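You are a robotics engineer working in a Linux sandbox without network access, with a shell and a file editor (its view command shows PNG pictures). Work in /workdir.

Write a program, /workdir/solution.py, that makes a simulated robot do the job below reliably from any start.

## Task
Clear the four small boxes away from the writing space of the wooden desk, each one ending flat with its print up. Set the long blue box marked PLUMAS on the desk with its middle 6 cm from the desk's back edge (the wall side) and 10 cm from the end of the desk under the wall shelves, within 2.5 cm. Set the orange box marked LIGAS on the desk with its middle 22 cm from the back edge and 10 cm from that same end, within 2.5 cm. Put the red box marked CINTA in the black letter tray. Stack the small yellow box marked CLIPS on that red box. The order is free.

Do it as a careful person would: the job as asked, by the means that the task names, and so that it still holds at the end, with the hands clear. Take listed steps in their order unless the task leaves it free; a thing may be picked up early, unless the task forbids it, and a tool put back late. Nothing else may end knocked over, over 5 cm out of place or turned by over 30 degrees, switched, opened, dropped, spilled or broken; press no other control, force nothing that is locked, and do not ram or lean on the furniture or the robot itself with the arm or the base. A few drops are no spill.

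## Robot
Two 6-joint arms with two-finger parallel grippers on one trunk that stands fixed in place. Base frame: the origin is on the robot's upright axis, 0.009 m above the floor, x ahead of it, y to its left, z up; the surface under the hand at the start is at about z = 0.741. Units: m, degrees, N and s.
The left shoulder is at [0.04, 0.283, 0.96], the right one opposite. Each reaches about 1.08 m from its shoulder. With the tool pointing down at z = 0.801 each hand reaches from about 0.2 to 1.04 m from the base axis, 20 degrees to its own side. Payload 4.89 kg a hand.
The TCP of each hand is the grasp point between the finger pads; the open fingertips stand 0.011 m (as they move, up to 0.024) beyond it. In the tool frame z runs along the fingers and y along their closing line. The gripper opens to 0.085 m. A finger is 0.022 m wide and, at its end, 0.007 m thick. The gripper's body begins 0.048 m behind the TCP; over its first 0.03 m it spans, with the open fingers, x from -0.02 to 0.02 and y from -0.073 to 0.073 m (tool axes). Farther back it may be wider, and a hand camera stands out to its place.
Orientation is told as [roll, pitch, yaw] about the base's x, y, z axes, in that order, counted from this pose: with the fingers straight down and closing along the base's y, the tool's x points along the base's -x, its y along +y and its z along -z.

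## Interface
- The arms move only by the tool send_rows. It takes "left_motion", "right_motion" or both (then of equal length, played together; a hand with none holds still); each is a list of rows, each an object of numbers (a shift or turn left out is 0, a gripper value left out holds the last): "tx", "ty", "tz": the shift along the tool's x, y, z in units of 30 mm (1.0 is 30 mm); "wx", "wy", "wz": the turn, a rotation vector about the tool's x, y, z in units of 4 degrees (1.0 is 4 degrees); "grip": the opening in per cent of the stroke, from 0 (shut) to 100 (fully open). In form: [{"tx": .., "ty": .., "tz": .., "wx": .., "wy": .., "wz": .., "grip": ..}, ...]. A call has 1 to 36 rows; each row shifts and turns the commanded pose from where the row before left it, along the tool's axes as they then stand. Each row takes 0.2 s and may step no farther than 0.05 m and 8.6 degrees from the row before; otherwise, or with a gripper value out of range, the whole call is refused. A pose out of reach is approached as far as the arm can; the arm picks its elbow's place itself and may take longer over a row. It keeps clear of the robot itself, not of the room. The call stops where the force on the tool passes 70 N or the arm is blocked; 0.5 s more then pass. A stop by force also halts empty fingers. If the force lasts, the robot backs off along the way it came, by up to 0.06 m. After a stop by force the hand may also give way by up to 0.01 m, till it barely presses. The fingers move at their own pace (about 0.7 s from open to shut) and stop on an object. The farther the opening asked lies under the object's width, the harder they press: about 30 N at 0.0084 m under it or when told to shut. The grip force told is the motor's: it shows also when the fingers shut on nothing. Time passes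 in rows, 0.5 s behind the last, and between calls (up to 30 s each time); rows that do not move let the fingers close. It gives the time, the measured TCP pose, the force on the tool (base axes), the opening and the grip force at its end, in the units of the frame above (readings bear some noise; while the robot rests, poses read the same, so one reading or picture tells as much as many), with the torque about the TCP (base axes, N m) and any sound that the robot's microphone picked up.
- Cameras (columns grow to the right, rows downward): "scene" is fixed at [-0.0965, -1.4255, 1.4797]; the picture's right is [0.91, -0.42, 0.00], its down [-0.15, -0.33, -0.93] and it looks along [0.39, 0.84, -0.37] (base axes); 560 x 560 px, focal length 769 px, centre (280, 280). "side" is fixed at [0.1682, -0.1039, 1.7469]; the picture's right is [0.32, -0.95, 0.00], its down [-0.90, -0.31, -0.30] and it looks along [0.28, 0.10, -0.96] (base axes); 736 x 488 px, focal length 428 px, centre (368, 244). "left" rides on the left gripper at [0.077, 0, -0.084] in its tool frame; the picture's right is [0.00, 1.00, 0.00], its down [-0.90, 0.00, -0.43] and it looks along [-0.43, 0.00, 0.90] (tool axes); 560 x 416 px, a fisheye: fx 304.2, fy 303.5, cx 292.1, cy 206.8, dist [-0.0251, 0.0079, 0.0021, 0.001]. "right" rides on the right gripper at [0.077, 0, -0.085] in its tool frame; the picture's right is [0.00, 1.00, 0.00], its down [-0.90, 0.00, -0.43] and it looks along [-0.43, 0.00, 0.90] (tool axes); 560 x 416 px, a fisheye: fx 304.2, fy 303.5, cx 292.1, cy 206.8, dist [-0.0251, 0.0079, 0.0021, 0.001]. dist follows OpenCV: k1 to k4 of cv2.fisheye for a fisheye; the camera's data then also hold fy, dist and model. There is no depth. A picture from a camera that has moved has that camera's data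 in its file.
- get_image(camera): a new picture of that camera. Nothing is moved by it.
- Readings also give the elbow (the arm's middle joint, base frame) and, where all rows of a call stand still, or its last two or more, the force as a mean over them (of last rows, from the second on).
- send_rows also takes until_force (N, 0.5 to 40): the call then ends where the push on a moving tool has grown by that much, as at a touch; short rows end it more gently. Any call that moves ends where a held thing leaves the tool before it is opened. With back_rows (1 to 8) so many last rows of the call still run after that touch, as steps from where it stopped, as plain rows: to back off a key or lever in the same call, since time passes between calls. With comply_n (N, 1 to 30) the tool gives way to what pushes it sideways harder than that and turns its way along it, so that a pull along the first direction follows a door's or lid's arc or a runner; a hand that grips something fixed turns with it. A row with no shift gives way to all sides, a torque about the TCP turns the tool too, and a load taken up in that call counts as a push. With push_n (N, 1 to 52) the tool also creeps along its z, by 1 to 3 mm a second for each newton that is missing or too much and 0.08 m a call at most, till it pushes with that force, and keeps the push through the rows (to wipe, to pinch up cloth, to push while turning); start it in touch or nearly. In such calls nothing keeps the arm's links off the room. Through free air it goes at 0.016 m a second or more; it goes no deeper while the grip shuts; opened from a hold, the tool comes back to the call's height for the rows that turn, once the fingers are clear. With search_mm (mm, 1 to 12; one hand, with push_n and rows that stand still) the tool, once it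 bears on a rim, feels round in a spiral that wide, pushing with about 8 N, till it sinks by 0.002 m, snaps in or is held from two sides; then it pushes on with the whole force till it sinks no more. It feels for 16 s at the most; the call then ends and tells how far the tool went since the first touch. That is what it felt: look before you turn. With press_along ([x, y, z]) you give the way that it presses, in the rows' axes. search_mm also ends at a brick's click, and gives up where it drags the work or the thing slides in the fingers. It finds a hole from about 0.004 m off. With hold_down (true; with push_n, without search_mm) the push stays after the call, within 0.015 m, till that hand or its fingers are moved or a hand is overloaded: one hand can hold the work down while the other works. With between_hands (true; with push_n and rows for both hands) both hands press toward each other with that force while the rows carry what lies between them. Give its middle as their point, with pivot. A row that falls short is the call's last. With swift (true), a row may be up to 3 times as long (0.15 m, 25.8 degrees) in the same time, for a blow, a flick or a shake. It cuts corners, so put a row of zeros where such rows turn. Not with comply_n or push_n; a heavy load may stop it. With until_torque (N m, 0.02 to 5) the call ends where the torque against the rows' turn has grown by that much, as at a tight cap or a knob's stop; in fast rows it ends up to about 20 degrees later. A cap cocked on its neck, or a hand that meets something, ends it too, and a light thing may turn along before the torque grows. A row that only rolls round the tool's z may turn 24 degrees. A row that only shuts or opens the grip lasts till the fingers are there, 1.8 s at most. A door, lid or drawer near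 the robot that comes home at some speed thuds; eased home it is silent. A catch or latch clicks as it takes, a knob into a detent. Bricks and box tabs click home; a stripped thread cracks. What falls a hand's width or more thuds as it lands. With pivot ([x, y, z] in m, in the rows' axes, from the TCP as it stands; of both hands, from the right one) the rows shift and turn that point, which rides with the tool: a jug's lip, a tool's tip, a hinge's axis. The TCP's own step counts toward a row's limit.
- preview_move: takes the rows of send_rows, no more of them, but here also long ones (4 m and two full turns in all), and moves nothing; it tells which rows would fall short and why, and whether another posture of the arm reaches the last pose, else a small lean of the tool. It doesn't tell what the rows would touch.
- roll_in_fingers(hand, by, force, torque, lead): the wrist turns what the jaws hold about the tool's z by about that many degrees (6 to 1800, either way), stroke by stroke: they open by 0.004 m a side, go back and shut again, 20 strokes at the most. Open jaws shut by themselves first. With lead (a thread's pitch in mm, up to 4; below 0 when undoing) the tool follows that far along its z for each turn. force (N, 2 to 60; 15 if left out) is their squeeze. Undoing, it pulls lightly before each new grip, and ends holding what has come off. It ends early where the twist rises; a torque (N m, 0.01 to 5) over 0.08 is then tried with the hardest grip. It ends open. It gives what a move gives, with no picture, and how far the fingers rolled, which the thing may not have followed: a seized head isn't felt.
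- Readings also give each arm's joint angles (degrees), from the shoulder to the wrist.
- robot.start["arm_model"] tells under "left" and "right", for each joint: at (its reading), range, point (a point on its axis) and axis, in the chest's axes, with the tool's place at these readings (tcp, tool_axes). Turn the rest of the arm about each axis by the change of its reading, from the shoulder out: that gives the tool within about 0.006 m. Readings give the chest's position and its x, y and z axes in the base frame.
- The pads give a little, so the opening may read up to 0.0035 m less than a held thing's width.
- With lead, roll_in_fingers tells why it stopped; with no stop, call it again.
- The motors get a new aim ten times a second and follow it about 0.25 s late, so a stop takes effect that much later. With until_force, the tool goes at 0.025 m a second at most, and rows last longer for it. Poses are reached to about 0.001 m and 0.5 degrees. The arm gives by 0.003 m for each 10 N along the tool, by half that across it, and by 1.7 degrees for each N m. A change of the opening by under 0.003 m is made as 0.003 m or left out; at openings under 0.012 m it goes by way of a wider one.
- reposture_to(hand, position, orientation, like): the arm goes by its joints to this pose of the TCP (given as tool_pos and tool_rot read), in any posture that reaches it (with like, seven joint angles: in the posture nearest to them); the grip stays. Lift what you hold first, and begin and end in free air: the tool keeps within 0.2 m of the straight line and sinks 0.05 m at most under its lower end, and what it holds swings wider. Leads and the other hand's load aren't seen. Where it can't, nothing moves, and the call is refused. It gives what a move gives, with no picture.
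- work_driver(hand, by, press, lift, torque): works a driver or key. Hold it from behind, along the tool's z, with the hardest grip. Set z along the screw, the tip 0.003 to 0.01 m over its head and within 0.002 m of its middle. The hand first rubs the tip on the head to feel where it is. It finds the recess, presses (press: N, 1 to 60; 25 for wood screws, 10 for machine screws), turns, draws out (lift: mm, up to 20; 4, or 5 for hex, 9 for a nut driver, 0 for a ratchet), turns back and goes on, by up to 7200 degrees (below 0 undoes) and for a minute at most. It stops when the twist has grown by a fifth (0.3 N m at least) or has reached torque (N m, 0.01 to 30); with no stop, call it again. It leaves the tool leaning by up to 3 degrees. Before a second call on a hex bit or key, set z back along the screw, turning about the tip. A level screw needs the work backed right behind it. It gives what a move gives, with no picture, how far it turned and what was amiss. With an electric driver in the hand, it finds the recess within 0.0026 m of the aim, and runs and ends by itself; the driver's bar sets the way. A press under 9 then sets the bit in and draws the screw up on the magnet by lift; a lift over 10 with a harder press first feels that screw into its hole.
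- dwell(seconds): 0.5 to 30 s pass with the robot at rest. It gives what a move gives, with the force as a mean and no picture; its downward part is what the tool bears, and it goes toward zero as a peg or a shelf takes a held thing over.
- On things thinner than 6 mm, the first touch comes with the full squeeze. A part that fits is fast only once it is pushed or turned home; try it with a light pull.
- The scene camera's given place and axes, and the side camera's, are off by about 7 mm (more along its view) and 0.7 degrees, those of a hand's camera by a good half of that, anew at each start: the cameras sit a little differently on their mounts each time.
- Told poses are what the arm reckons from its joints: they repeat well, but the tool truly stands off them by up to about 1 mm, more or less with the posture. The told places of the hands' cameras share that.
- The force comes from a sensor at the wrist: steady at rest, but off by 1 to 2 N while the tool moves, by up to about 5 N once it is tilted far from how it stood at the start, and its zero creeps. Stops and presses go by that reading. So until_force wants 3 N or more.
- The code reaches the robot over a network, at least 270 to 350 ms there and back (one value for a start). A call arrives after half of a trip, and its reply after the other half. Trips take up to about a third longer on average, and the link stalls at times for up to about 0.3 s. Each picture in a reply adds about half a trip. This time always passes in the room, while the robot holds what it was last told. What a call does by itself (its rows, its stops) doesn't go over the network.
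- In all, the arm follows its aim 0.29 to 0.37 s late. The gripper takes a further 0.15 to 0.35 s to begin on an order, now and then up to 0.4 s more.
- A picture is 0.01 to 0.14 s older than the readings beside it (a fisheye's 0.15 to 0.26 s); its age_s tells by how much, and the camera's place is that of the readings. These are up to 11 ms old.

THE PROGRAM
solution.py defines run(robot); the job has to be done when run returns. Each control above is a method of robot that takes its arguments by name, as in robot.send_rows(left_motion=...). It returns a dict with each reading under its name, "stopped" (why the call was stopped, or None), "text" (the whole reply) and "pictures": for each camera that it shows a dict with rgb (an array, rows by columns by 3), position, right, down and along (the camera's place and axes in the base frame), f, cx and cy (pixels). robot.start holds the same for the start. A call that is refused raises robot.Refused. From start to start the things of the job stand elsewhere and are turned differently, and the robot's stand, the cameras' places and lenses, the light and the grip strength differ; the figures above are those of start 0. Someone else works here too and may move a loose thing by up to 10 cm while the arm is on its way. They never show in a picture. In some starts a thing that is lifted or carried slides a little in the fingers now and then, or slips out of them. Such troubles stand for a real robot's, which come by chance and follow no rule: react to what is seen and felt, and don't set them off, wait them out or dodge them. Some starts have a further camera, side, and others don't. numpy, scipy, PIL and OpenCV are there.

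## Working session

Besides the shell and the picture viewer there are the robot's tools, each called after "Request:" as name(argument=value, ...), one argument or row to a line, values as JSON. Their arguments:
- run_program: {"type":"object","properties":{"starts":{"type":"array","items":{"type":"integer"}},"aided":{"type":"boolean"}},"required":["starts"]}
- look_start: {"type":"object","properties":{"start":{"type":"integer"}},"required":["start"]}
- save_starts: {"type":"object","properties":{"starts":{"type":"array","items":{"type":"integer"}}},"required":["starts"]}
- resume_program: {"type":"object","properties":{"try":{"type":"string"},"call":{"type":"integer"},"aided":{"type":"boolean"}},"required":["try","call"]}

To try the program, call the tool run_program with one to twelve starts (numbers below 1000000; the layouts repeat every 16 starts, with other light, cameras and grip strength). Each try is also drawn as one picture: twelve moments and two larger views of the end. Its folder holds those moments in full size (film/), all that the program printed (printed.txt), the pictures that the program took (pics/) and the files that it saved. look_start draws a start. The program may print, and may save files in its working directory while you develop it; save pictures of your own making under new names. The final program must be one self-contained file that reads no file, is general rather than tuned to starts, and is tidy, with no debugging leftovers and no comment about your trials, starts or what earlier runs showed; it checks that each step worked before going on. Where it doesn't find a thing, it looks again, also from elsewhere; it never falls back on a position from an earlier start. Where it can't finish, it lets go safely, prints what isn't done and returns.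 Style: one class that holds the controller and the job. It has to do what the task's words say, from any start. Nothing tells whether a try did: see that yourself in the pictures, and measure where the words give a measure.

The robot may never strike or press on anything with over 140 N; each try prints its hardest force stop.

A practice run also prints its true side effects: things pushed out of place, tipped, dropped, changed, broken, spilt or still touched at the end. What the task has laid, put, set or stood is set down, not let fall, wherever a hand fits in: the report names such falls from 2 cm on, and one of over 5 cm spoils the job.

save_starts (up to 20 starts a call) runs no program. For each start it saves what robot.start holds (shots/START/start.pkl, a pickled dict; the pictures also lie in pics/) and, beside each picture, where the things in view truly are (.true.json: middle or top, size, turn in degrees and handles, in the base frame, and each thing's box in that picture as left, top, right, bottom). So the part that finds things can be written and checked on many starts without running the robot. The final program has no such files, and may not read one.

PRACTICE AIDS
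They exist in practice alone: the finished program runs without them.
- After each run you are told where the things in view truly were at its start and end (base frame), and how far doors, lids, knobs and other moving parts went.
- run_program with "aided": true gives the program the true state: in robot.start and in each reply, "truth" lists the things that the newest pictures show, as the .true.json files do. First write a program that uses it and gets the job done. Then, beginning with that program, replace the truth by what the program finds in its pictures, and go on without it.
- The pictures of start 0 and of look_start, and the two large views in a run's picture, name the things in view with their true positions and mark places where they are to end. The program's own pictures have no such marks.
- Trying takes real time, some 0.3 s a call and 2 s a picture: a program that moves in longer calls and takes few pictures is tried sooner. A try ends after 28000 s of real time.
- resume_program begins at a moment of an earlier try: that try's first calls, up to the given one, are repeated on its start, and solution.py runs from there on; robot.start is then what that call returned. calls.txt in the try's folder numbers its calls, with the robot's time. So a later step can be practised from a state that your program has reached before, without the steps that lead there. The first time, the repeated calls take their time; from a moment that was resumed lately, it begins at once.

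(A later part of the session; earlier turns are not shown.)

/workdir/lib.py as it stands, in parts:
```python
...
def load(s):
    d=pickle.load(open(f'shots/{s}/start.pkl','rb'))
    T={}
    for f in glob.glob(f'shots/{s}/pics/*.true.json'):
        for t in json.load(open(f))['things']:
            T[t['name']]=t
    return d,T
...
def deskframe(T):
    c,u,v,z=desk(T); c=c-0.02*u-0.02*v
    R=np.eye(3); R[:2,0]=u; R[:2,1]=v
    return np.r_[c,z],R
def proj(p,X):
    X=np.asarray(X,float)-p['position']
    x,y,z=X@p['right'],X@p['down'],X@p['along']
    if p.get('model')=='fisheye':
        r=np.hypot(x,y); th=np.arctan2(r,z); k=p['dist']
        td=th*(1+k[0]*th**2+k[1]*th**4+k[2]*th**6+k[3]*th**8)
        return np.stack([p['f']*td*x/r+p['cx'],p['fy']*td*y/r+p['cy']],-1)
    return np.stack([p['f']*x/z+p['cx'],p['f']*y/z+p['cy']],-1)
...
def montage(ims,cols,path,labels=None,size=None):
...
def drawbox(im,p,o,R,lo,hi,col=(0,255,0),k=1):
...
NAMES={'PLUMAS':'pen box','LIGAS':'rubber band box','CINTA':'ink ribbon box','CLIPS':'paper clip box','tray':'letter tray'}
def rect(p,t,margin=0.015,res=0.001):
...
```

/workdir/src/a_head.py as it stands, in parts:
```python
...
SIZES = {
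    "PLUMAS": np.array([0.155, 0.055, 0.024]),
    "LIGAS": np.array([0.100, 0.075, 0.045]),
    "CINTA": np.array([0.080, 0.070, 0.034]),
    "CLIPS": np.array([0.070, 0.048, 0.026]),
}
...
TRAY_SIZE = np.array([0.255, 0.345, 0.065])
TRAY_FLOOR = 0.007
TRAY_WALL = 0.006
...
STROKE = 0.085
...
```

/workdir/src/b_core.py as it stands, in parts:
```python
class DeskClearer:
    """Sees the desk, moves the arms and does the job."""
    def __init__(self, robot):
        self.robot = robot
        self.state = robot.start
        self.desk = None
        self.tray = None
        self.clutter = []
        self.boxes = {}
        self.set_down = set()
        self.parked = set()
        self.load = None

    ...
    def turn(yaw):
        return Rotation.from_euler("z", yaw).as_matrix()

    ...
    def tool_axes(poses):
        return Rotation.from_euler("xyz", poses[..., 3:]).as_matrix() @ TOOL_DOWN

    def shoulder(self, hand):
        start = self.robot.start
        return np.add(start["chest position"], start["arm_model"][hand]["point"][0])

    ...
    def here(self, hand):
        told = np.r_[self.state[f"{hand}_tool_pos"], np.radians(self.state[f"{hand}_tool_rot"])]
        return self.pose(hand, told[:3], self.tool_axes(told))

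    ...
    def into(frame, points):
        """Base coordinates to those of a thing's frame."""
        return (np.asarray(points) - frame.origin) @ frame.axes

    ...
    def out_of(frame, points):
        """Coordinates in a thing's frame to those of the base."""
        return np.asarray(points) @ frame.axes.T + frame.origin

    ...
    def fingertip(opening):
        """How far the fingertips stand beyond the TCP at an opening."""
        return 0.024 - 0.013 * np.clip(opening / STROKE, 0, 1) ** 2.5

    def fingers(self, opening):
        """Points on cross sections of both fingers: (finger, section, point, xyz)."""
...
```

View /workdir/pics/m.png

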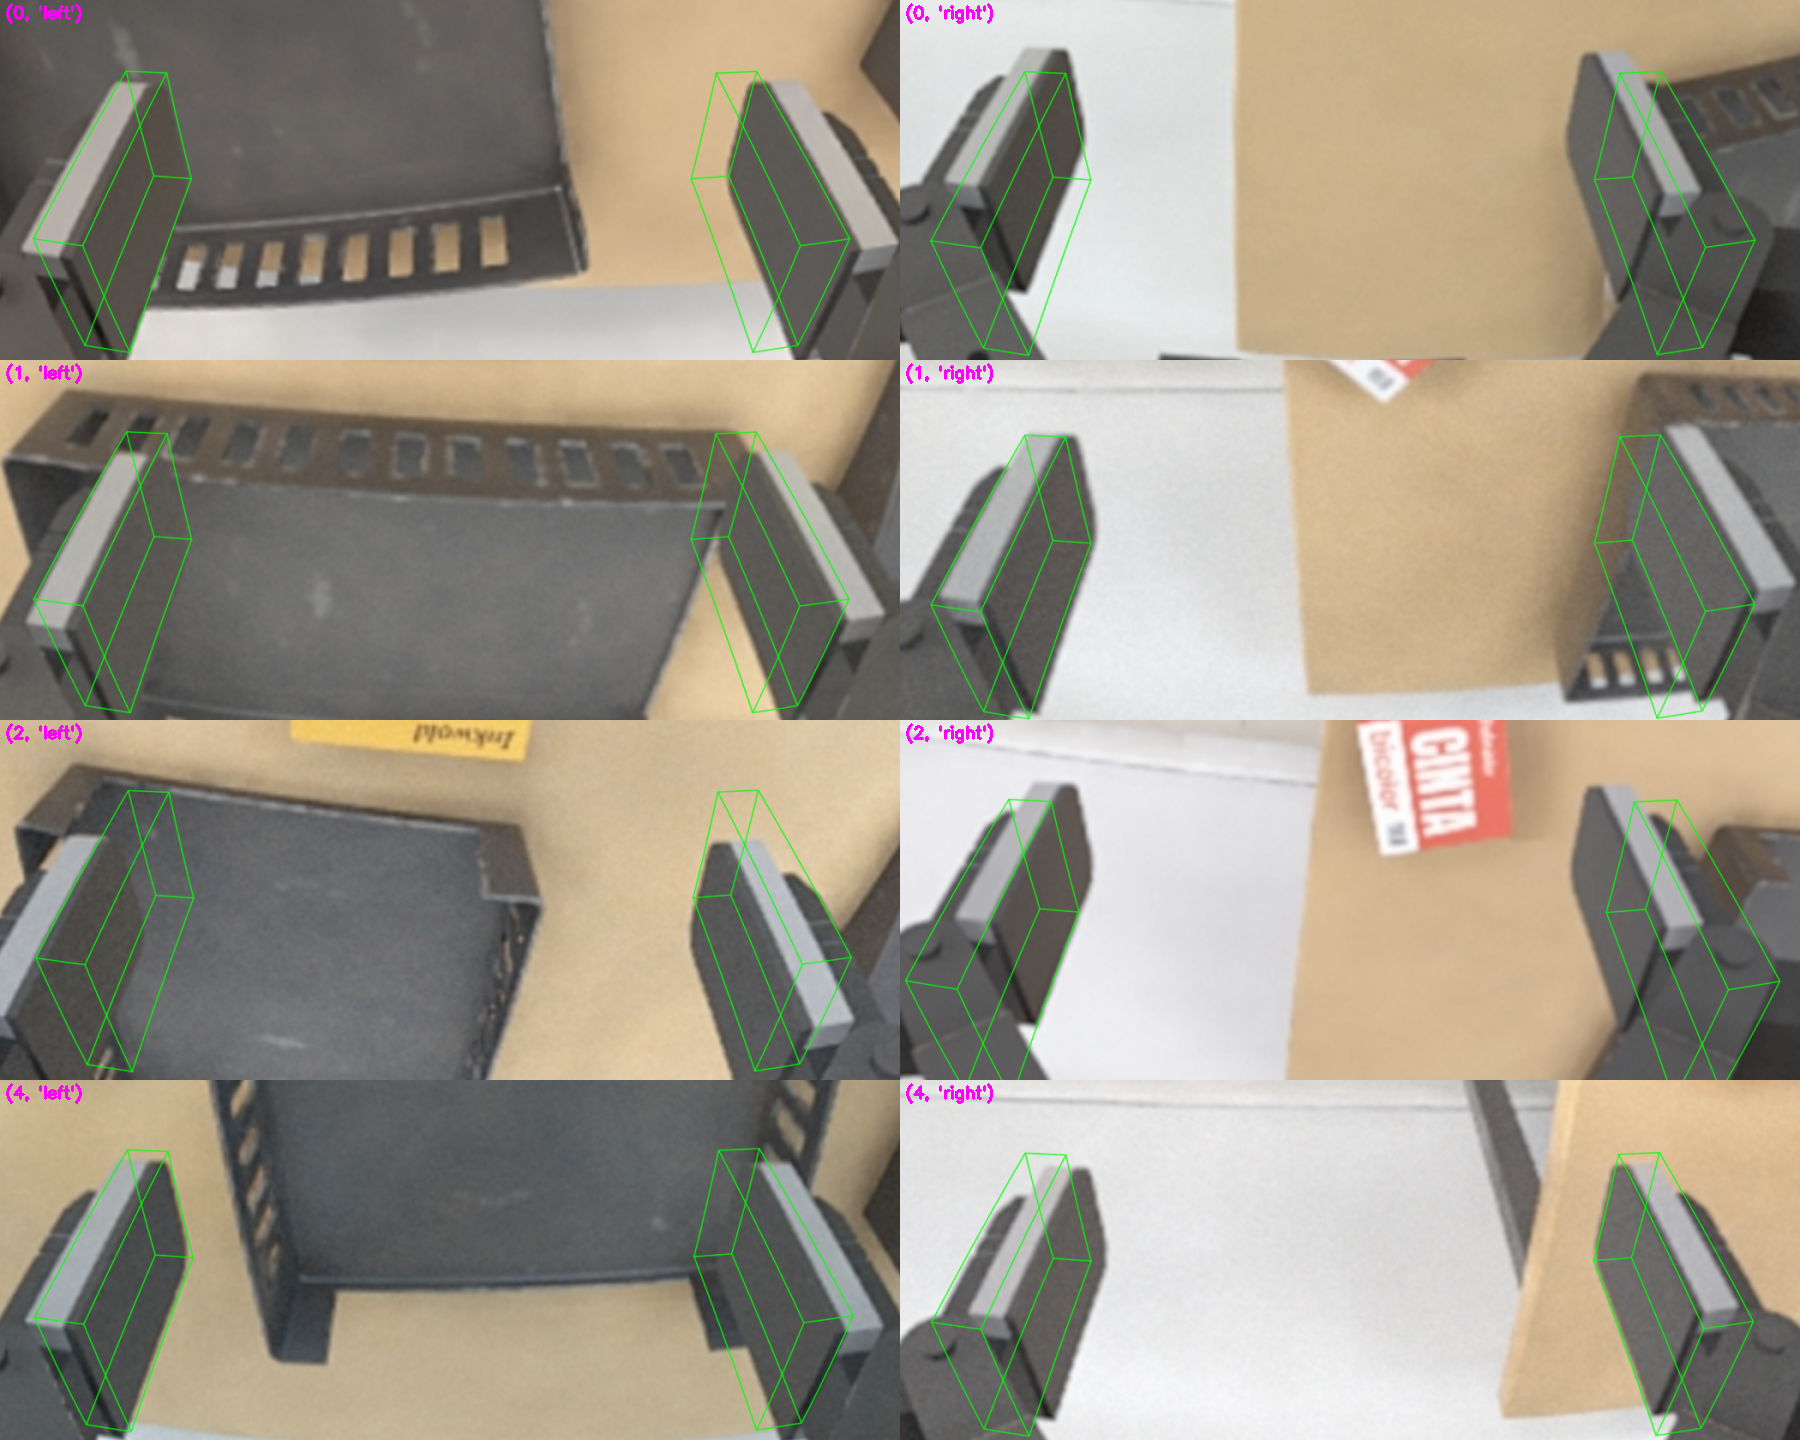

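```bash
cd /workdir && cat > src/c_see.py <<'E'

    # ---------------------------------------------------------------- pictures

    def view(self, camera, shot):
        """A picture as maps of light and of warmth of colour, with its camera's frame."""
        axes = np.c_[shot["right"], shot["down"], shot["along"]]
        rgb = shot["rgb"].astype(np.float32) + 10
        return Record(camera=camera, shot=shot, axes=axes,
                      origin=shot["position"] + axes @ self.mount_errors.get(camera, np.zeros(3)),
                      light=cv2.cvtColor(rgb, cv2.COLOR_RGB2GRAY),
                      warmth=rgb[..., 0] / rgb[..., 2])

    def pixels(self, view, points):
        """The columns and rows at which points show in a view."""
        x, y, z = np.moveaxis(self.into(view, points), -1, 0)
        shot, radius = view.shot, np.sqrt(x * x + y * y) + 1e-9
        angle = np.minimum(np.arctan2(radius, z), 1.5)
        if shot.get("model") == "fisheye":
            spread = angle * np.polyval([*shot["dist"][::-1], 1], angle ** 2) / radius
        else:
            spread = np.tan(angle) / radius
        return (shot["cx"] - 0.5 + shot["f"] * spread * x,
                shot["cy"] - 0.5 + shot.get("fy", shot["f"]) * spread * y)

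    def sample(self, view, image, points):
        """The values of one of a view's maps at points; NaN where they can't be seen."""
        return ndimage.map_coordinates(image, self.pixels(view, points)[::-1], order=1, cval=np.nan)

    def contrast(self, view, image, points, across, enough):
        """How clearly, from -1 to 1, a map rises across each point."""
        ratio = self.sample(view, image, points + across) / self.sample(view, image, points - across)
        return np.nan_to_num(np.tanh(np.log(ratio) / enough))

    @staticmethod
    def climb(score, guess, steps, span=1):
        """Walks uphill on a grid of that step, until the score grows no more."""
        moves = np.array(list(product(sorted(range(-span, span + 1), key=abs), repeat=len(guess))))
        while True:
            scores = score(guess + moves * steps)
            if scores.max() <= scores[0] + 1e-6:
                return guess, scores[0]
            guess = guess + moves[np.argmax(scores)] * steps

    def calibrate(self, views):
        """How far a hand's camera sits off its told place, from views of its open fingers."""
        tip, pad = self.fingertip(STROKE), STROKE / 2
        edges = (((0.011, pad + 0.0013, tip - 0.002), (0.011, pad + 0.0013, tip - 0.036), (-0.5, 1, 0)),
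                 ((0.011, pad + 0.0075, tip - 0.016), (0.011, pad + 0.0075, tip - 0.036), (0.5, -1, 0)),
                 ((0.011, pad + 0.002, tip - 0.0375), (0.011, pad + 0.007, tip - 0.0375), (0.7, 0, 0.7)),
                 ((0.008, pad, tip), (-0.008, pad, tip), (0, -1, 0.4)),
                 ((-0.011, pad, tip - 0.003), (-0.011, pad, tip - 0.034), (-0.5, -1, 0)))
        points = np.concatenate([np.linspace(start, end, 8) for start, end, _ in edges])
        lighter = np.repeat([side for _, _, side in edges], 8, axis=0)
        points, lighter = (np.r_[half, half * [1, -1, 1]] for half in (points, lighter))
        error = np.zeros(3)
        for width, span in ((0.0015, 8), (0.0008, 2), (0.0004, 2), (0.0002, 2)):
            def score(errors):
                return np.mean([self.contrast(
                    view, view.light, self.out_of(view.tool, points) - (errors @ view.axes.T)[:, None],
                    max(width, 0.0005) * lighter @ view.tool.axes.T, 0.6) for view in views], axis=(0, 2))
            error, quality = self.climb(score, error, width, span)
        return error, quality
E
cat > mk.sh <<'E'
#!/bin/sh
cat src/a_head.py src/b_core.py src/c_see.py src/d_plan.py src/e_job.py > core.py
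E
chmod +x mk.sh; sed -i 's/        self.desk = None/        self.mount_errors = {}\n        self.desk = None/' src/b_core.py; sed -i 's/TRAY_FLOOR = 0.007/TRAY_FLOOR = 0.004/' src/a_head.py; ./mk.sh
cat > t5.py <<'E'
from lib import *
import core,time
from core import Record
np.set_printoptions(precision=2,suppress=True,linewidth=200)
ims=[];lab=[];E=[]
for s in range(0,80):
    d,T=load(s); J=core.DeskClearer(Record(start=d))
    for h in ('left','right'):
        p=d['pictures'][h]; v=J.view(h,p); q=J.here(h); v.tool=Record(origin=q[:3],axes=J.tool_axes(q))
        t=time.time(); e,sc=J.calibrate([v]); t=time.time()-t
        E.append(np.r_[s,e*1000,sc,t])
        p=dict(p,position=p['position']+v.axes@e)
        k=3
        im=cv2.resize(p['rgb'],None,fx=k,fy=k,interpolation=cv2.INTER_CUBIC)
        im=(255*(im/255.)**0.7).astype(np.uint8)
        for sg in(-1,1):
            drawbox(im,p,v.tool.origin,v.tool.axes,(-.011,min(sg*.0425,sg*.05),.011-.0375),(.011,max(sg*.0425,sg*.05),.011),k=k)
        ims.append(im[225*k:365*k,120*k:470*k].copy());lab.append((s,h,round(sc,2)))
E=np.array(E); print(E.mean(0),E.std(0),np.abs(E).max(0)); o=np.argsort(E[:,4]); print(E[o[:10]])
sel=list(o[:4])+[0,1,4,5]
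montage([ims[i] for i in sel],2,'pics/m.png',[lab[i] for i in sel],(900,360))
E
python t5.py
```

```text
[39.5  -0.16  0.33 -1.09  0.57  0.11] [23.09  2.68  2.41  5.08  0.07  0.01] [79.   10.1   6.4  19.1   0.68  0.16]
[[ 46.     2.8    0.6    3.5    0.42   0.12]
 [ 13.    -1.7    0.6   -1.9    0.42   0.11]
 [ 36.    -2.1   -1.     2.2    0.42   0.11]
 [ 58.    -2.2    0.     5.3    0.43   0.11]
 [ 65.    -0.6    3.6  -10.1    0.43   0.11]
 [  1.    -2.1   -0.4    6.1    0.43   0.1 ]
 [ 25.     3.6   -2.     7.1    0.43   0.1 ]
 [ 78.     1.7   -1.1   -6.4    0.44   0.11]
 [ 51.    -0.4   -0.3   -5.3    0.44   0.12]
 [ 79.     4.1   -1.4    2.8    0.45   0.12]]
```

View /workdir/pics/m.png

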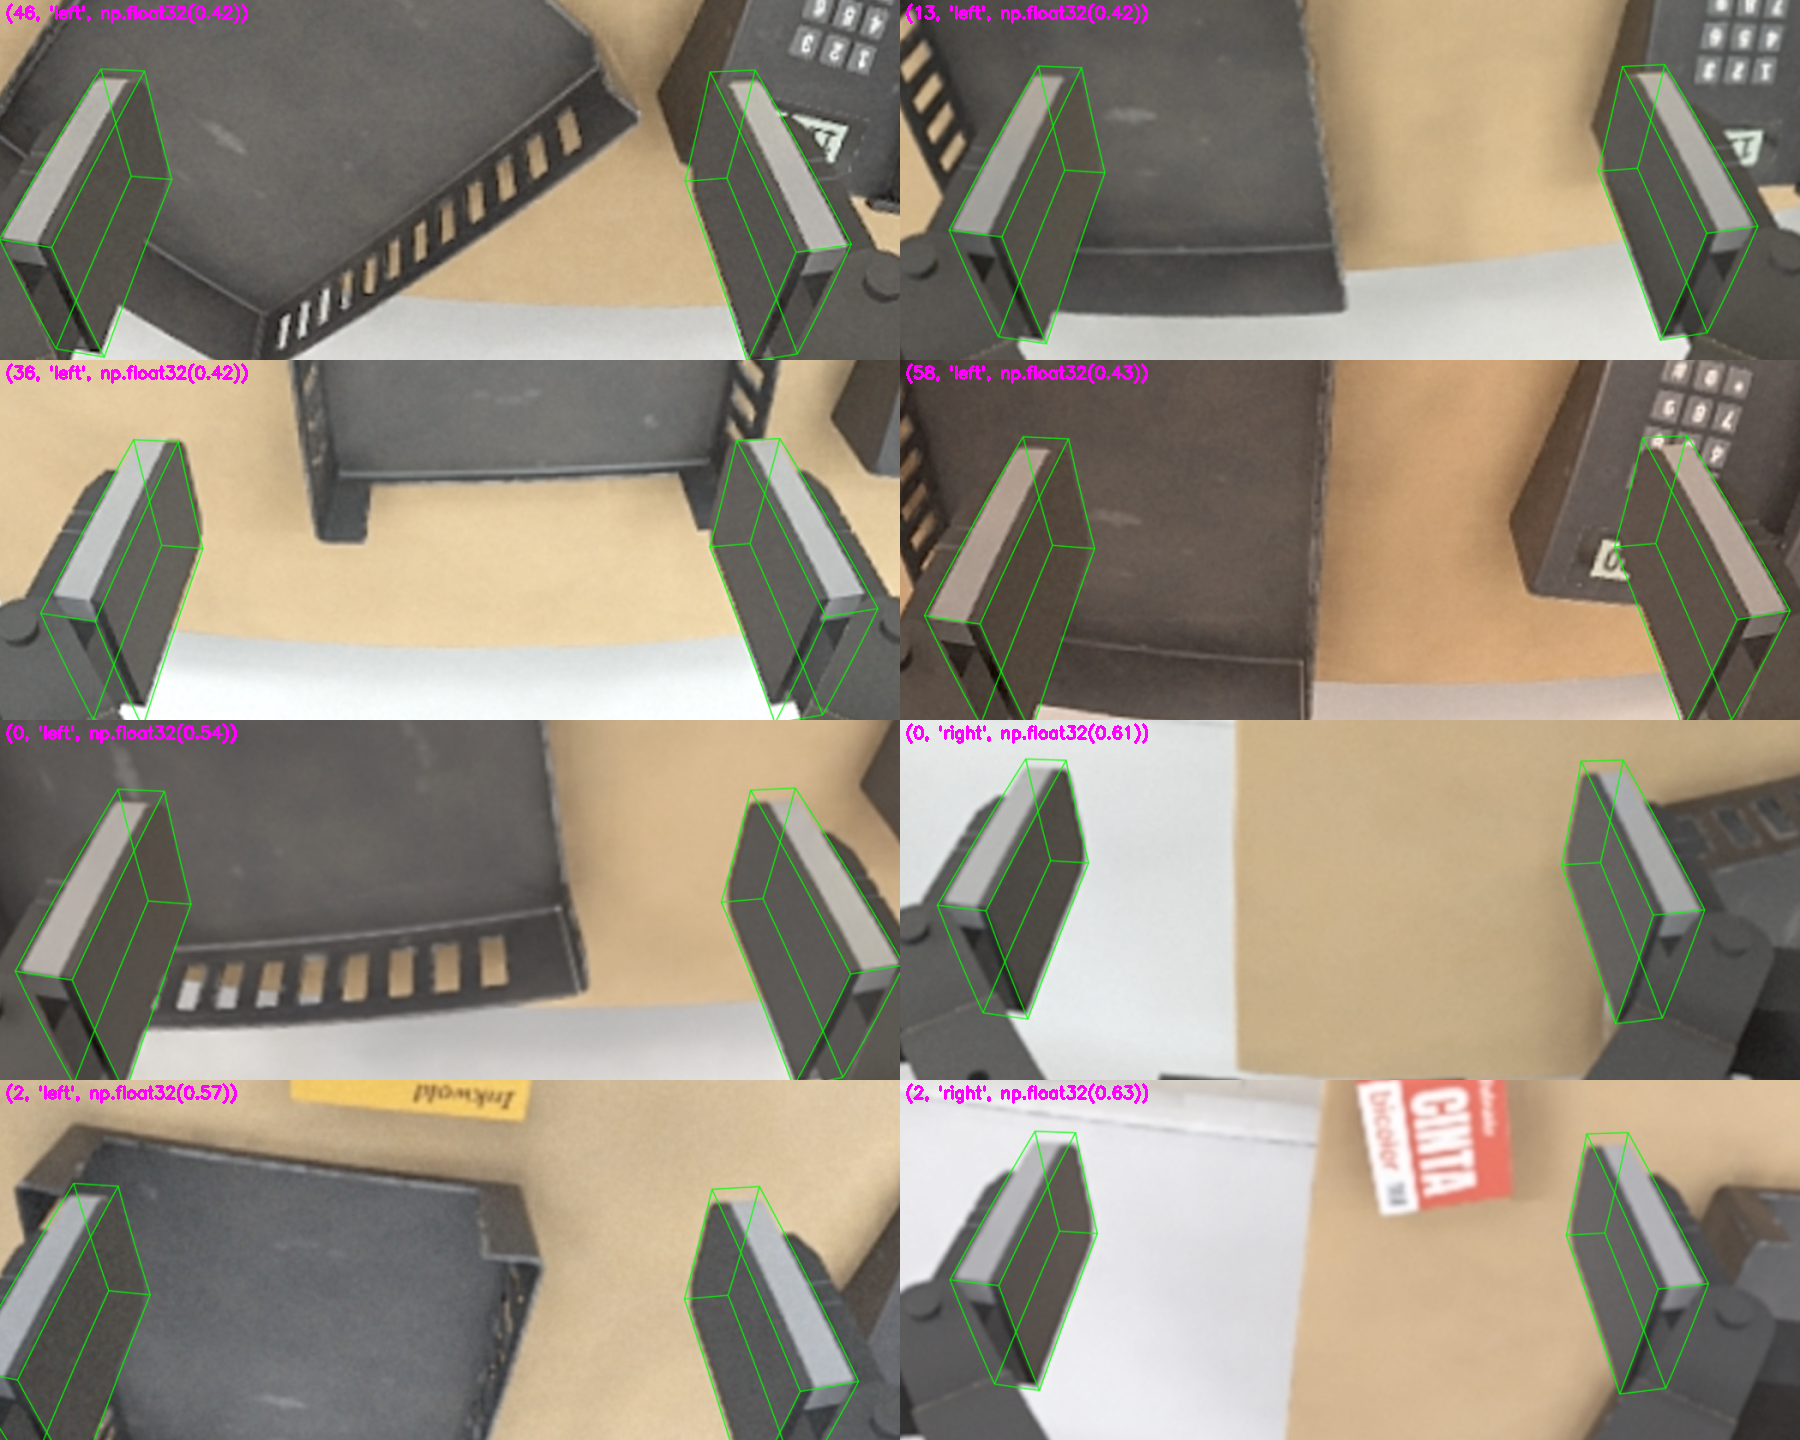

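```bash
cd /workdir && python - <<'E'
s=open('src/c_see.py').read()
s=s.replace("""                 ((0.008, pad, tip),""","""                 ((0.008, pad + 0.002, tip - 0.0375), (0.008, pad + 0.006, tip - 0.0375), (0.7, 0, 0.7)),
                 ((0.008, pad, tip),""")
open('src/c_see.py','w').write(s)
E
./mk.sh; python t5.py
cat > t6.py <<'E'
from lib import *
import core,time
from core import Record
np.set_printoptions(precision=2,suppress=True,linewidth=200)
C={n:[] for n in core.SIZES}
def add(J,h,p,T,e):
    v=J.view(h,p); p=dict(p,position=p['position']+v.axes@e,cx=p['cx']-.5,cy=p['cy']-.5)
    for n in core.SIZES:
        t=T.get(NAMES[n])
        if not t or t.get('tilt',0)>1: continue
        c=np.array(t['centre'])+[0,0,t['size'][2]/2]; d=c-p['position']; dist=np.linalg.norm(d)
        im,ok=rect(p,t,0.008,0.0005)
        if ok==1 and dist<0.27 and -d[2]/dist>0.8 and proj(p,c)[1]<260: C[n].append((dist,im))
for s in range(6):
    log=pickle.load(open(f'runs/007_start{s}/log.pkl','rb')); d=log[0][2]; J=core.DeskClearer(Record(start=d)); e={}
    for h in core.HANDS:
        v=J.view(h,d['pictures'][h]); q=J.here(h); v.tool=Record(origin=q[:3],axes=J.tool_axes(q)); e[h]=J.calibrate([v])[0]
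    for n,kw,r in log:
        for h,p in (r.get('pictures') or {}).items():
            if h in e: add(J,h,p,{t['name']:t for t in r['truth']},e[h])
ims=[]
for n in C:
    C[n].sort(key=lambda x:x[0]); print(n,[round(x[0],2) for x in C[n]])
    ims+=[x[1] for x in C[n][:6]]+[C[n][0][1]*0]*(6-len(C[n][:6]))
pickle.dump(C,open('lids.pkl','wb'))
montage(ims,6,'pics/m.png',None,(260,180))
E
python t6.py
```

```text
[39.5  -0.16  0.18 -0.82  0.58  0.15] [23.09  2.67  2.4   5.08  0.06  0.02] [79.   10.1   6.   18.9   0.68  0.26]
[[ 65.    -0.6    3.6  -10.1    0.41   0.15]
 [ 46.     2.6    0.6    4.3    0.43   0.15]
 [  4.    -1.3    0.8    5.     0.43   0.14]
 [ 78.     1.7   -1.3   -6.2    0.44   0.14]
 [ 32.    -1.5    0.4   -4.5    0.45   0.15]
 [  1.    -2.1   -0.6    6.4    0.45   0.13]
 [ 58.    -2.2   -0.2    5.7    0.46   0.16]
 [ 51.    -0.4   -0.4   -4.8    0.46   0.15]
 [ 13.    -1.7    0.4   -1.7    0.46   0.16]
 [ 25.     3.6   -2.2    7.3    0.47   0.15]]
PLUMAS [np.float64(0.18), np.float64(0.18), np.float64(0.18), np.float64(0.21)]
LIGAS [np.float64(0.1), np.float64(0.12), np.float64(0.18), np.float64(0.18), np.float64(0.18), np.float64(0.19), np.float64(0.19), np.float64(0.21)]
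CINTA [np.float64(0.13), np.float64(0.14), np.float64(0.14), np.float64(0.14), np.float64(0.14), np.float64(0.15), np.float64(0.15), np.float64(0.15), np.float64(0.16), np.float64(0.16), np.float64(0.16), np.float64(0.17), np.float64(0.17), np.float64(0.17), np.float64(0.17), np.float64(0.17), np.float64(0.18)]
CLIPS [np.float64(0.16), np.float64(0.16), np.float64(0.17), np.float64(0.18), np.float64(0.18), np.float64(0.18), np.float64(0.18)]
```

View /workdir/pics/m.png

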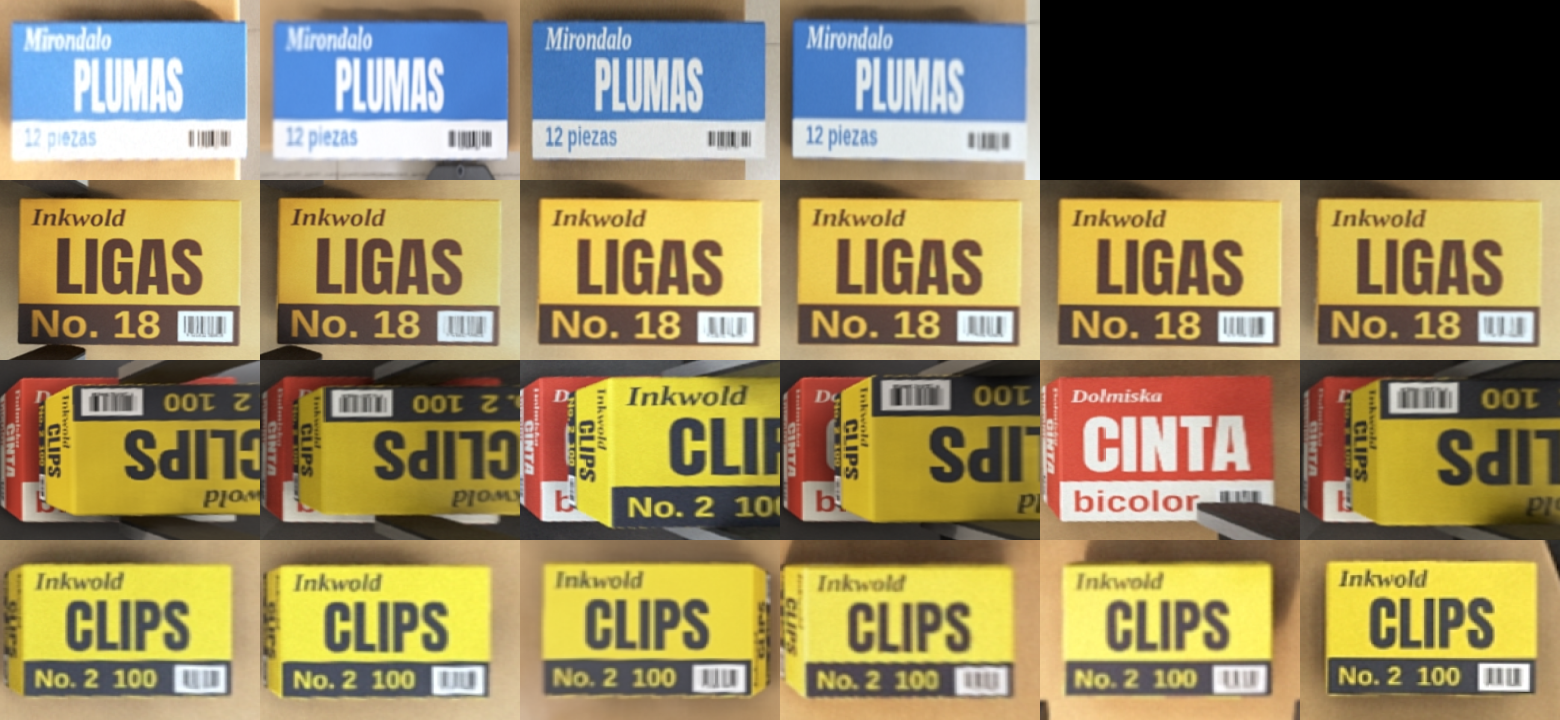

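```bash
cd /workdir && cat > t7.py <<'E'
from lib import *
import core
from scipy.optimize import minimize
from scipy import ndimage
C=pickle.load(open('lids.pkl','rb')); out={}; ims=[]
g=lambda im:cv2.cvtColor(im,cv2.COLOR_RGB2GRAY).astype(np.float32)
for n,L in C.items():
    if n=='CINTA':
        L=[x for x in L if x[0]>0.16 and (x[1][30:60,20:-20,0].astype(int)-x[1][30:60,20:-20,1]).mean()>60]
    ref=L[0][1]; H,W=ref.shape[:2]; acc=[]
    mask=np.zeros((H,W),np.uint8); mask[20:-20,20:-20]=1
    for d,im in L:
        cc,M=cv2.findTransformECC(g(ref),g(im),np.eye(3,dtype=np.float32),cv2.MOTION_HOMOGRAPHY,(3,200,1e-7),mask,5)
        print(n,round(d,2),round(cc,3))
        if cc>0.93: acc.append(cv2.warpPerspective(im,M,(W,H),flags=cv2.INTER_CUBIC+cv2.WARP_INVERSE_MAP,borderMode=cv2.BORDER_REPLICATE).astype(np.float32))
    A=np.mean(acc,0)
    G=np.mean([np.sqrt(sum(ndimage.gaussian_gradient_magnitude(a[...,c],1.0)**2 for c in range(3))) for a in acc],0)
    c0=np.array([[15.5,15.5],[W-16.5,15.5],[W-16.5,H-16.5],[15.5,H-16.5]])
    def f(x):
        c=c0+x.reshape(4,2); P=np.concatenate([np.linspace(c[i],c[(i+1)%4],60) for i in range(4)])
        return -np.sqrt(ndimage.map_coordinates(G,P.T[::-1],order=3).clip(0)).mean()
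    x=minimize(f,np.zeros(8),method='Powell',bounds=[(-4.5,4.5)]*8).x; c=c0+x.reshape(4,2); print(x.round(1))
    w,h=(core.SIZES[n][:2]/0.0005).round().astype(int)
    M=cv2.getPerspectiveTransform(c.astype(np.float32),np.float32([[-.5,-.5],[w-.5,-.5],[w-.5,h-.5],[-.5,h-.5]]))
    out[n]=cv2.warpPerspective(A,M,(w,h),flags=cv2.INTER_CUBIC)
    B=cv2.resize(A.clip(0,255).astype(np.uint8),None,fx=4,fy=4,interpolation=cv2.INTER_CUBIC)
    for i in range(4):
        for P in np.linspace(c[i],c[(i+1)%4],12): cv2.circle(B,tuple(((P+.5)*4-.5).round().astype(int)),2,(0,255,0),-1)
    ims.append(B)
pickle.dump(out,open('lids_mean.pkl','wb'))
montage(ims,2,'pics/m.png',None,(800,520))
E
python t7.py
```

```text
PLUMAS 0.18 1.0
PLUMAS 0.18 0.992
PLUMAS 0.18 0.973
PLUMAS 0.21 0.958
[-1.8  1.7 -2.8  0.9 -2.4 -1.1 -0.9  0.1]
LIGAS 0.1 1.0
LIGAS 0.12 0.994
LIGAS 0.18 0.977
LIGAS 0.18 0.978
LIGAS 0.18 0.976
LIGAS 0.19 0.976
LIGAS 0.19 0.957
LIGAS 0.21 0.973
[ 1.5  2.6  0.3  4.5 -2.8  2.  -0.1 -0.6]
CINTA 0.16 1.0
CINTA 0.17 0.99
CINTA 0.17 0.988
CINTA 0.17 0.985
CINTA 0.17 0.987
CINTA 0.17 0.987
CINTA 0.18 0.99
[-1.7  2.1 -4.2 -0.1 -1.4 -2.3  0.4 -0.3]
CLIPS 0.16 1.0
CLIPS 0.16 0.994
CLIPS 0.17 0.992
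CLIPS 0.18 0.99
CLIPS 0.18 0.99
CLIPS 0.18 0.994
CLIPS 0.18 0.989
[-2.   1.3 -2.7  1.7 -2.8 -3.6  0.3 -0.5]
```

View /workdir/pics/m.png

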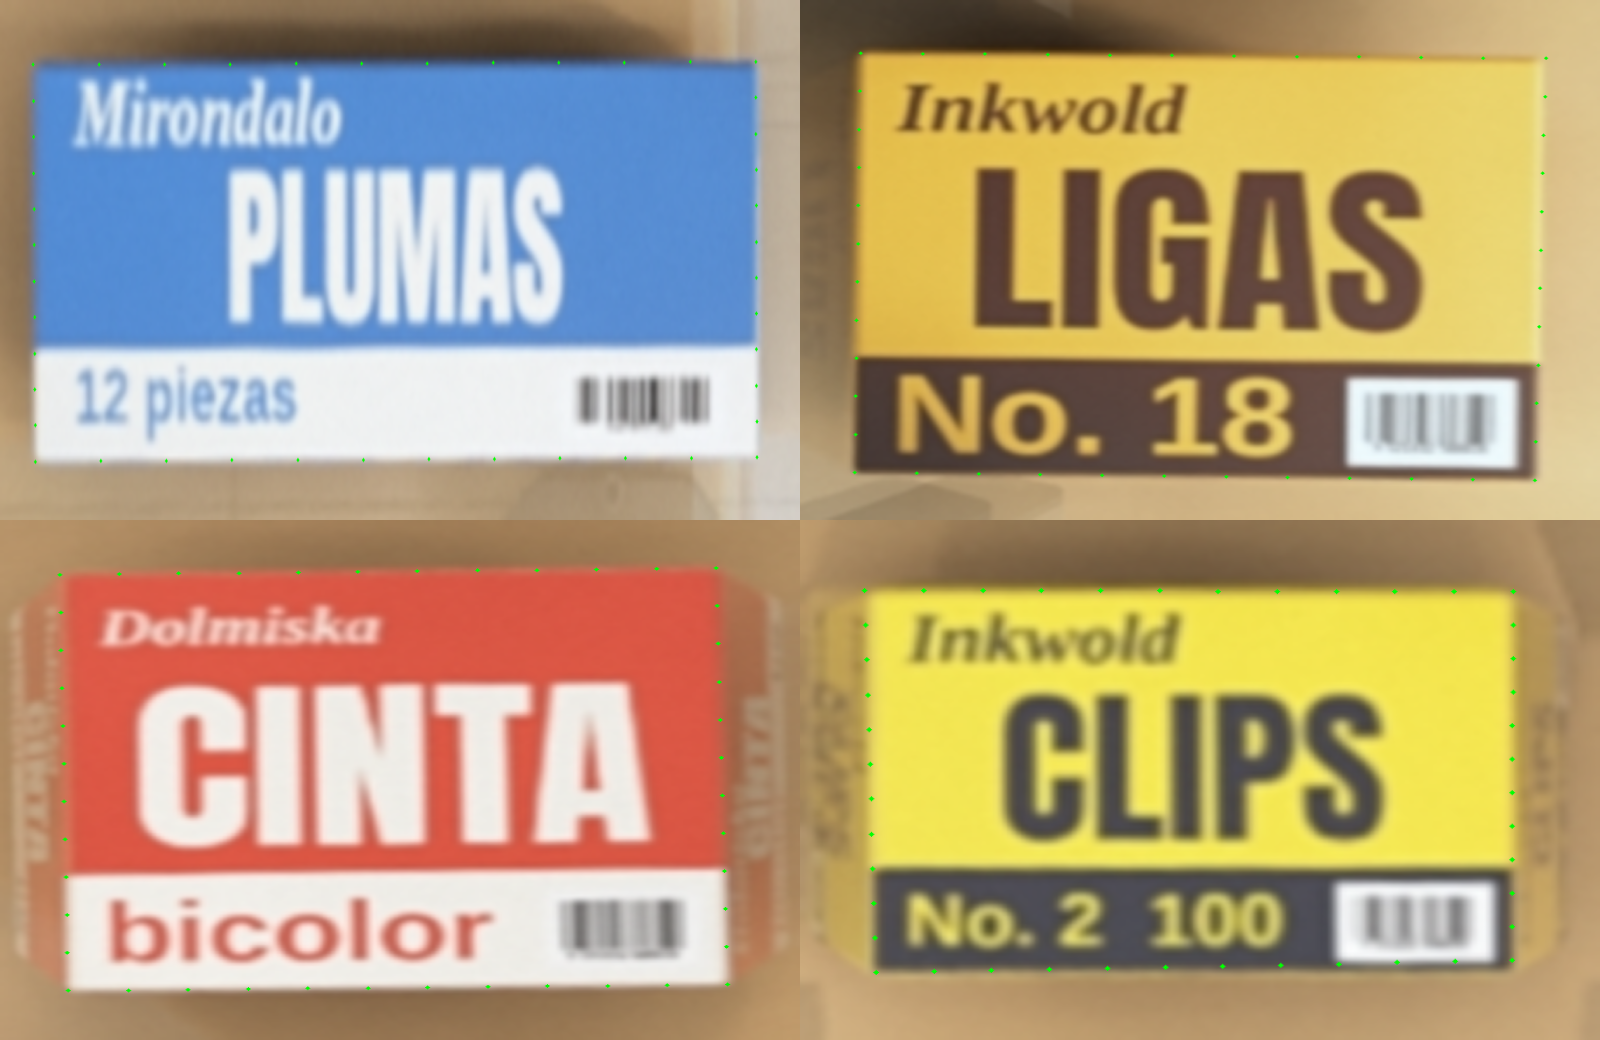

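```bash
cd /workdir && python - <<'E'
s=open('t7.py').read()
s=s.replace("    w,h=(core","""    K={'PLUMAS':[(33,61),(756,61),(758,459),(34,463)],'LIGAS':[(60,52),(741,59),(736,480),(55,471)],'CINTA':[(66,54),(721,48),(726,465),(67,471)],'CLIPS':[(72,69),(713,70),(713,451),(74,450)]}
    c=(np.array(K[n])+.5)*[W/800,H/520]-.5
    w,h=(core""")
s+='''
SH=" .:-=+*#%@"
txt='# The lids as patterns of ink, with the shades from lightest to darkest.\\nSHADES = "%s"\\nPRINTS = {\\n'%SH
for n,A in out.items():
    w,h=(core.SIZES[n][:2]/[0.002,0.004]).round().astype(int)
    G=g(A.clip(0,255).astype(np.uint8)); G=cv2.copyMakeBorder(G[3:-3,3:-3],3,3,3,3,cv2.BORDER_REPLICATE)
    t=cv2.resize(G,(w,h),interpolation=cv2.INTER_AREA)
    mid=(t.max()+t.min())/2; dark=np.median(t[t<t.min()+(mid-t.min())*0.75]) if n=='PLUMAS' else np.percentile(t[t<mid],35); light=np.percentile(t,99) if n in('LIGAS',) else np.percentile(t[t>mid],70)
    L=((light-t)/(light-dark)*9).round().clip(0,9).astype(int)
    txt+=f'    "{n}": (\\n'+''.join('        "'+''.join(SH[i] for i in r)+'",\\n' for r in L)+'    ),\\n'
txt+='}\\n'
open('src/a_prints.py','w').write('\\n'+txt); print(txt)
'''
open('t7.py','w').write(s)
E
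python t7.py | tail -78
```

```text
CLIPS 0.18 0.989
[-2.   1.3 -2.7  1.7 -2.8 -3.6  0.3 -0.5]
# The lids as patterns of ink, with the shades from lightest to darkest.
SHADES = " .:-=+*#%@"
PRINTS = {
    "PLUMAS": (
        "@@@@@##@##%#@@@@@@@@@@@##@@@#*@@@@@@@@@@@@@@@@@@@@@@@@@@@@@@@@@@@@@@@@@@@@@@@@",
        "@@@@@=:+:-*=+++++*+++#*-=**+==**+@@@@@@@@@@@@@@@@@@@@@@@@@@@@@@@@@@@@@@@@@@@@@",
        "@@@@#+=+-+==-**==+-*-==-+-==-+-+=@@@@@@@@@@@@@@@@@@@@@@@@@@@@@@@@@@@@@@@@@@@@@",
        "@@@@@@@@@@@@@@@@@@@@@%##%@%#%@@%#%%#%%##%@###%%###%@%##%@@@@@@@@@@@@@@@@@@@@@@",
        "@@@@@@@@@@@@@@@@@@@@%. . :+ :%@- =- =.  =*   *+   =#. . +@@@@@@@@@@@@@@@@@@@@@",
        "@@@@@@@@@@@@@@@@@@@@%..+..= :%@- =- =.  :=   *= . -* .=+#@@@@@@@@@@@@@@@@@@@@@",
        "@@@@@@@@@@@@@@@@@@@@%.   -+ :%@- =- =..:.... *: = :%*: .*@@@@@@@@@@@@@@@@@@@@@",
        "@@@@@@@@@@@@@@@@@@@@%. *%@+ :@@- =- =..=  -: *. : .=.-- :@@@@@@@@@@@@@@@@@@@@@",
        "@@@@@@@@@@@@@@@@@@@@%..#@@+ .:-+.. .*..*. +: +..+. +. . +@@@@@@@@@@@@@@@@@@@@@",
        "@@@@@@@@@@@@@@@@@@@@%%#%%%%###%%%##%%##%##%##%##%##%%##%%%@@@@@@@@@@@@@@@@@@@%",
        ".....:..::.........................         .        ...  ....................",
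        "    .=:.-- .=---:++:--:==:+-                              =%=-+%*#@*==##-     ",
        "    .--:-: .+-::.-:.=::--:--                              -*--+#*#%*==**-     ",
        "            .                                                                 ",
    ),
    "LIGAS": (
        ":::::::::::::::::::::.............................",
        ":::-+::::+-:::::::::+.:+:.........................",
        ":::++++*=%*-*=++*=*=+*=*..........................",
        ":::+-=-+-==-=-+:==-=-+=-..........................",
        "::::::::::::::::..................................",
        "::::::::=%%+:::#%*.-#%%%*:.:#%%%*..=#%%#=.........",
        "::::::::=@@+.::%@%:@@%+@@*.=@@%@%.-@@*#@@-........",
        "::::::::=@@+..:%@%-@@*.+*+.+@@*@@:-@@#=--:....... ",
        "::::::::=@@+..:%@%-@@*+%%*.#@#=@@-.-#@@#-.........",
        "::::::::=@@+..:%@%-@@*-@@#:%@#:@@+:===#@@-....... ",
        "::::::::=@@+..:%@%-@@*:%@#:@@@%@@*=@@=-@@=.....   ",
        "::::::::=@@@%%=%@%:#@@@@@#-@@+:#@#:#@@%@%:.....   ",
        "::::::::-+++==-===.:-==:--:==:.---..-==-.......   ",
        "==============-----------------------------------:",
        "@@@%#@@@#@@@@@@@@@@@@@@#*@@%*+*%@@@@=-----------+%",
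        "@@@===@%-@@*++#@@@@@@@*+:%@=-%--@@@%  .:.: . -. -%",
        "@@@+*#=#-@=+@%:#@@@@@@@*:%@+-+-=@@@%  :-.- ..=. -%",
        "@@@+*@%=-@*=#+=@*+@@@@*=:+#=-*-=@@@%   ..: ..:  -%",
        "@@@@@@@@@@@@@@@@@@@@@@@@@@@@@%@@@@@@=-----------+%",
    ),
    "CINTA": (
        "@@@@@@@@@@@@@@@@@@@@@@@@@@@@@@@@@@@@@@@@",
        "@@%##@@%#@@@#%@*@@@@@@@@@@@@@@@@@@@@@@@@",
        "@@=*====+====++-++=%@@@@@@@@@@@@@@@@@@@@",
        "@@%%@%%%%%%%%%@@%%%@@@@@@@@@@@@@@@@@@@@@",
        "@@@@@@%%%@@@%%@%%%@%%%%%%%%%@@%%%%@@@@@@",
        "@@@@#:   .*+  #: .#. -=     #=    *@@@@@",
        "@@@@=  *. .+  #.  =. -%*. :#%- .  +@@@@@",
        "@@@@- .%=-=+  #.  .. :@%. :@@. -. -@@@@@",
        "@@@@-  %%#%+  #:     :@%. :@%. +: :@@@@@",
        "@@@@=  %: .+  #: .:  :@%. :@#  -: .%@@@@",
        "@@@@+  =. .+  #: .+  :@@. :@+  -:  #@@@@",
        "@@@@@+:.:-#*::#-:-%::=@@-:-@+::%%::*@@@@",
        "@@@@@@@@%%%%%@@%%%@@@@%%%%%@@@@@@%@@@@@@",
        "                                        ",
        "  :=.. -  .. .:. +. ..  ..    =+==--*:  ",
        "  -*:#:*.*:-:*.+-*:*--*-*.    +%**=+@:  ",
        "  :+-+.+.=-=.=-+.=.-==-:=     -===-=+.  ",
        "                                        ",
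    ),
    "CLIPS": (
        "  ..  .       . .                  ",
        "  =-==+=---======                  ",
        "  :............:.                  ",
        "       -##*.+*  +*-###-.*##:       ",
        "       %@=@+%@. #@=@+%@+@+*=       ",
        "       %%.:.%@  #@-@@@#.=@%-       ",
        "       %%-@+%@  #@-@+  =@-@%       ",
        "       =%@%:#@%**%-@=  .#%%=       ",
        "::-:-:::::::::::::::-:::::---------",
        "@@#@%@@@@@%#@@@%%@#%%#@@@-.-:::-::%",
        "@@-+==+*@@#+@@@%=*+==+%@@. =::-=: #",
        "@@@@@@%@@@@%@@@@@@@@@@@@@:        #",
    ),
}
```

```bash
cd /workdir && python - <<'E'
s=open('t7.py').read()
s=s.replace("    L=((light-t)","""    if n=='LIGAS':
        Y,X=np.mgrid[:h,:w]; m=(Y<13)&((X<3)|(X>42)|(Y==0)|(Y==4)); c=np.linalg.lstsq(np.c_[X[m],Y[m],X[m]*0+1],t[m],rcond=None)[0]; light=c[0]*X+c[1]*Y+c[2]
    light,dark=light-0.03*(light-dark),dark+0.03*(light-dark)
    L=((light-t)""")
open('t7.py','w').write(s)
E
python t7.py | tail -56 | head -22; sed -i 's#src/a_head.py#src/a_head.py src/a_prints.py#' mk.sh; ./mk.sh
cat > t8.py <<'E'
from lib import *
import core,time
from core import Record
ims=[];lab=[]
for s in (0,2,3,4):
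    d,T=load(s); J=core.DeskClearer(Record(start=d)); h='left'
    p=d['pictures'][h]; v=J.view(h,p); q=J.here(h); v.tool=Record(origin=q[:3],axes=J.tool_axes(q))
    e,sc=J.calibrate([v]); p=dict(p,position=p['position']+v.axes@e); k=2
    im=cv2.resize(p['rgb'],None,fx=k,fy=k,interpolation=cv2.INTER_CUBIC); im=(255*(im/255.)**0.7).astype(np.uint8)
    o,R=deskframe(T); drawbox(im,p,o,R,(0,0,0),(.655,1,0),k=k,col=(255,0,0))
    t=T['letter tray']; o=np.r_[t['centre'][:2],o[2]]; R=J.turn(np.radians(t['yaw']))
    drawbox(im,p,o,R,(-.1275,-.1725,0),(.1275,.1725,.065),k=k)
    drawbox(im,p,o,R,(-.095,-.1725,0.012),(.095,-.1725,.065),k=k,col=(255,0,255))
    ims.append(im[40:760,40:1000]);lab.append(s)
montage(ims,2,'pics/m.png',lab)
E
python t8.py
```

```text
        "                                                  ",
        "   :=    =.        .=  +                          ",
        "   ====*:#+.*-==+-*-++-*                          ",
        "   =.-.-.-:.-:= -::-:=-:                          ",
        "                                                  ",
        "        :%%=   #%* :*%%%+  .#%%%+  =#%%#-         ",
        "        -@@=   @@#.@@%+@@+ -@@%@% -@@**@@:        ",
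        "        -@@=   @@#.@@* +*= +@@+@@.:@@#-::.        ",
        "        -@@=   %@#.@@*+%%* #@#-@@: :#@@#:         ",
        "        -@@=   %@#:@@*:@@# %@*.@@=.---#@@:        ",
        "        -@@=   %@#.@@* %@#.@@@@@@*-@@--@@=        ",
        "        -@@@%%-%@# #@@@@@#-@@=.#@#.#@@@@%.        ",
        "        .===--.--:  :=-..:.--. :-:  :--:          ",
        "--------::::::::::::::::::::::::::::::::::::::::::",
        "@@@%#@@@*@@@@@@@@@@@@@@**@@%*++%@@@@=-----::::::+%",
        "@@@-:-@%.@@++=*@@@@@@@+=.%@-:%::@@@%  .. :   -  :%",
        "@@@=*#-#:@-=@%.*@@@@@@@*.%@+:+:=@@@%  .: - . =  :%",
        "@@@=*@%-:@*-*=-@*+@@@@*-.+#-:+:-@@@%     .   .  :%",
        "@@@@@@@@@@@@@@@@@@@@@@@@@@@@@%@@@@@@=-::------::+%",
    ),
    "CINTA": (
        "@@@@@@@@@@@@@@@@@@@@@@@@@@@@@@@@@@@@@@@@",
```

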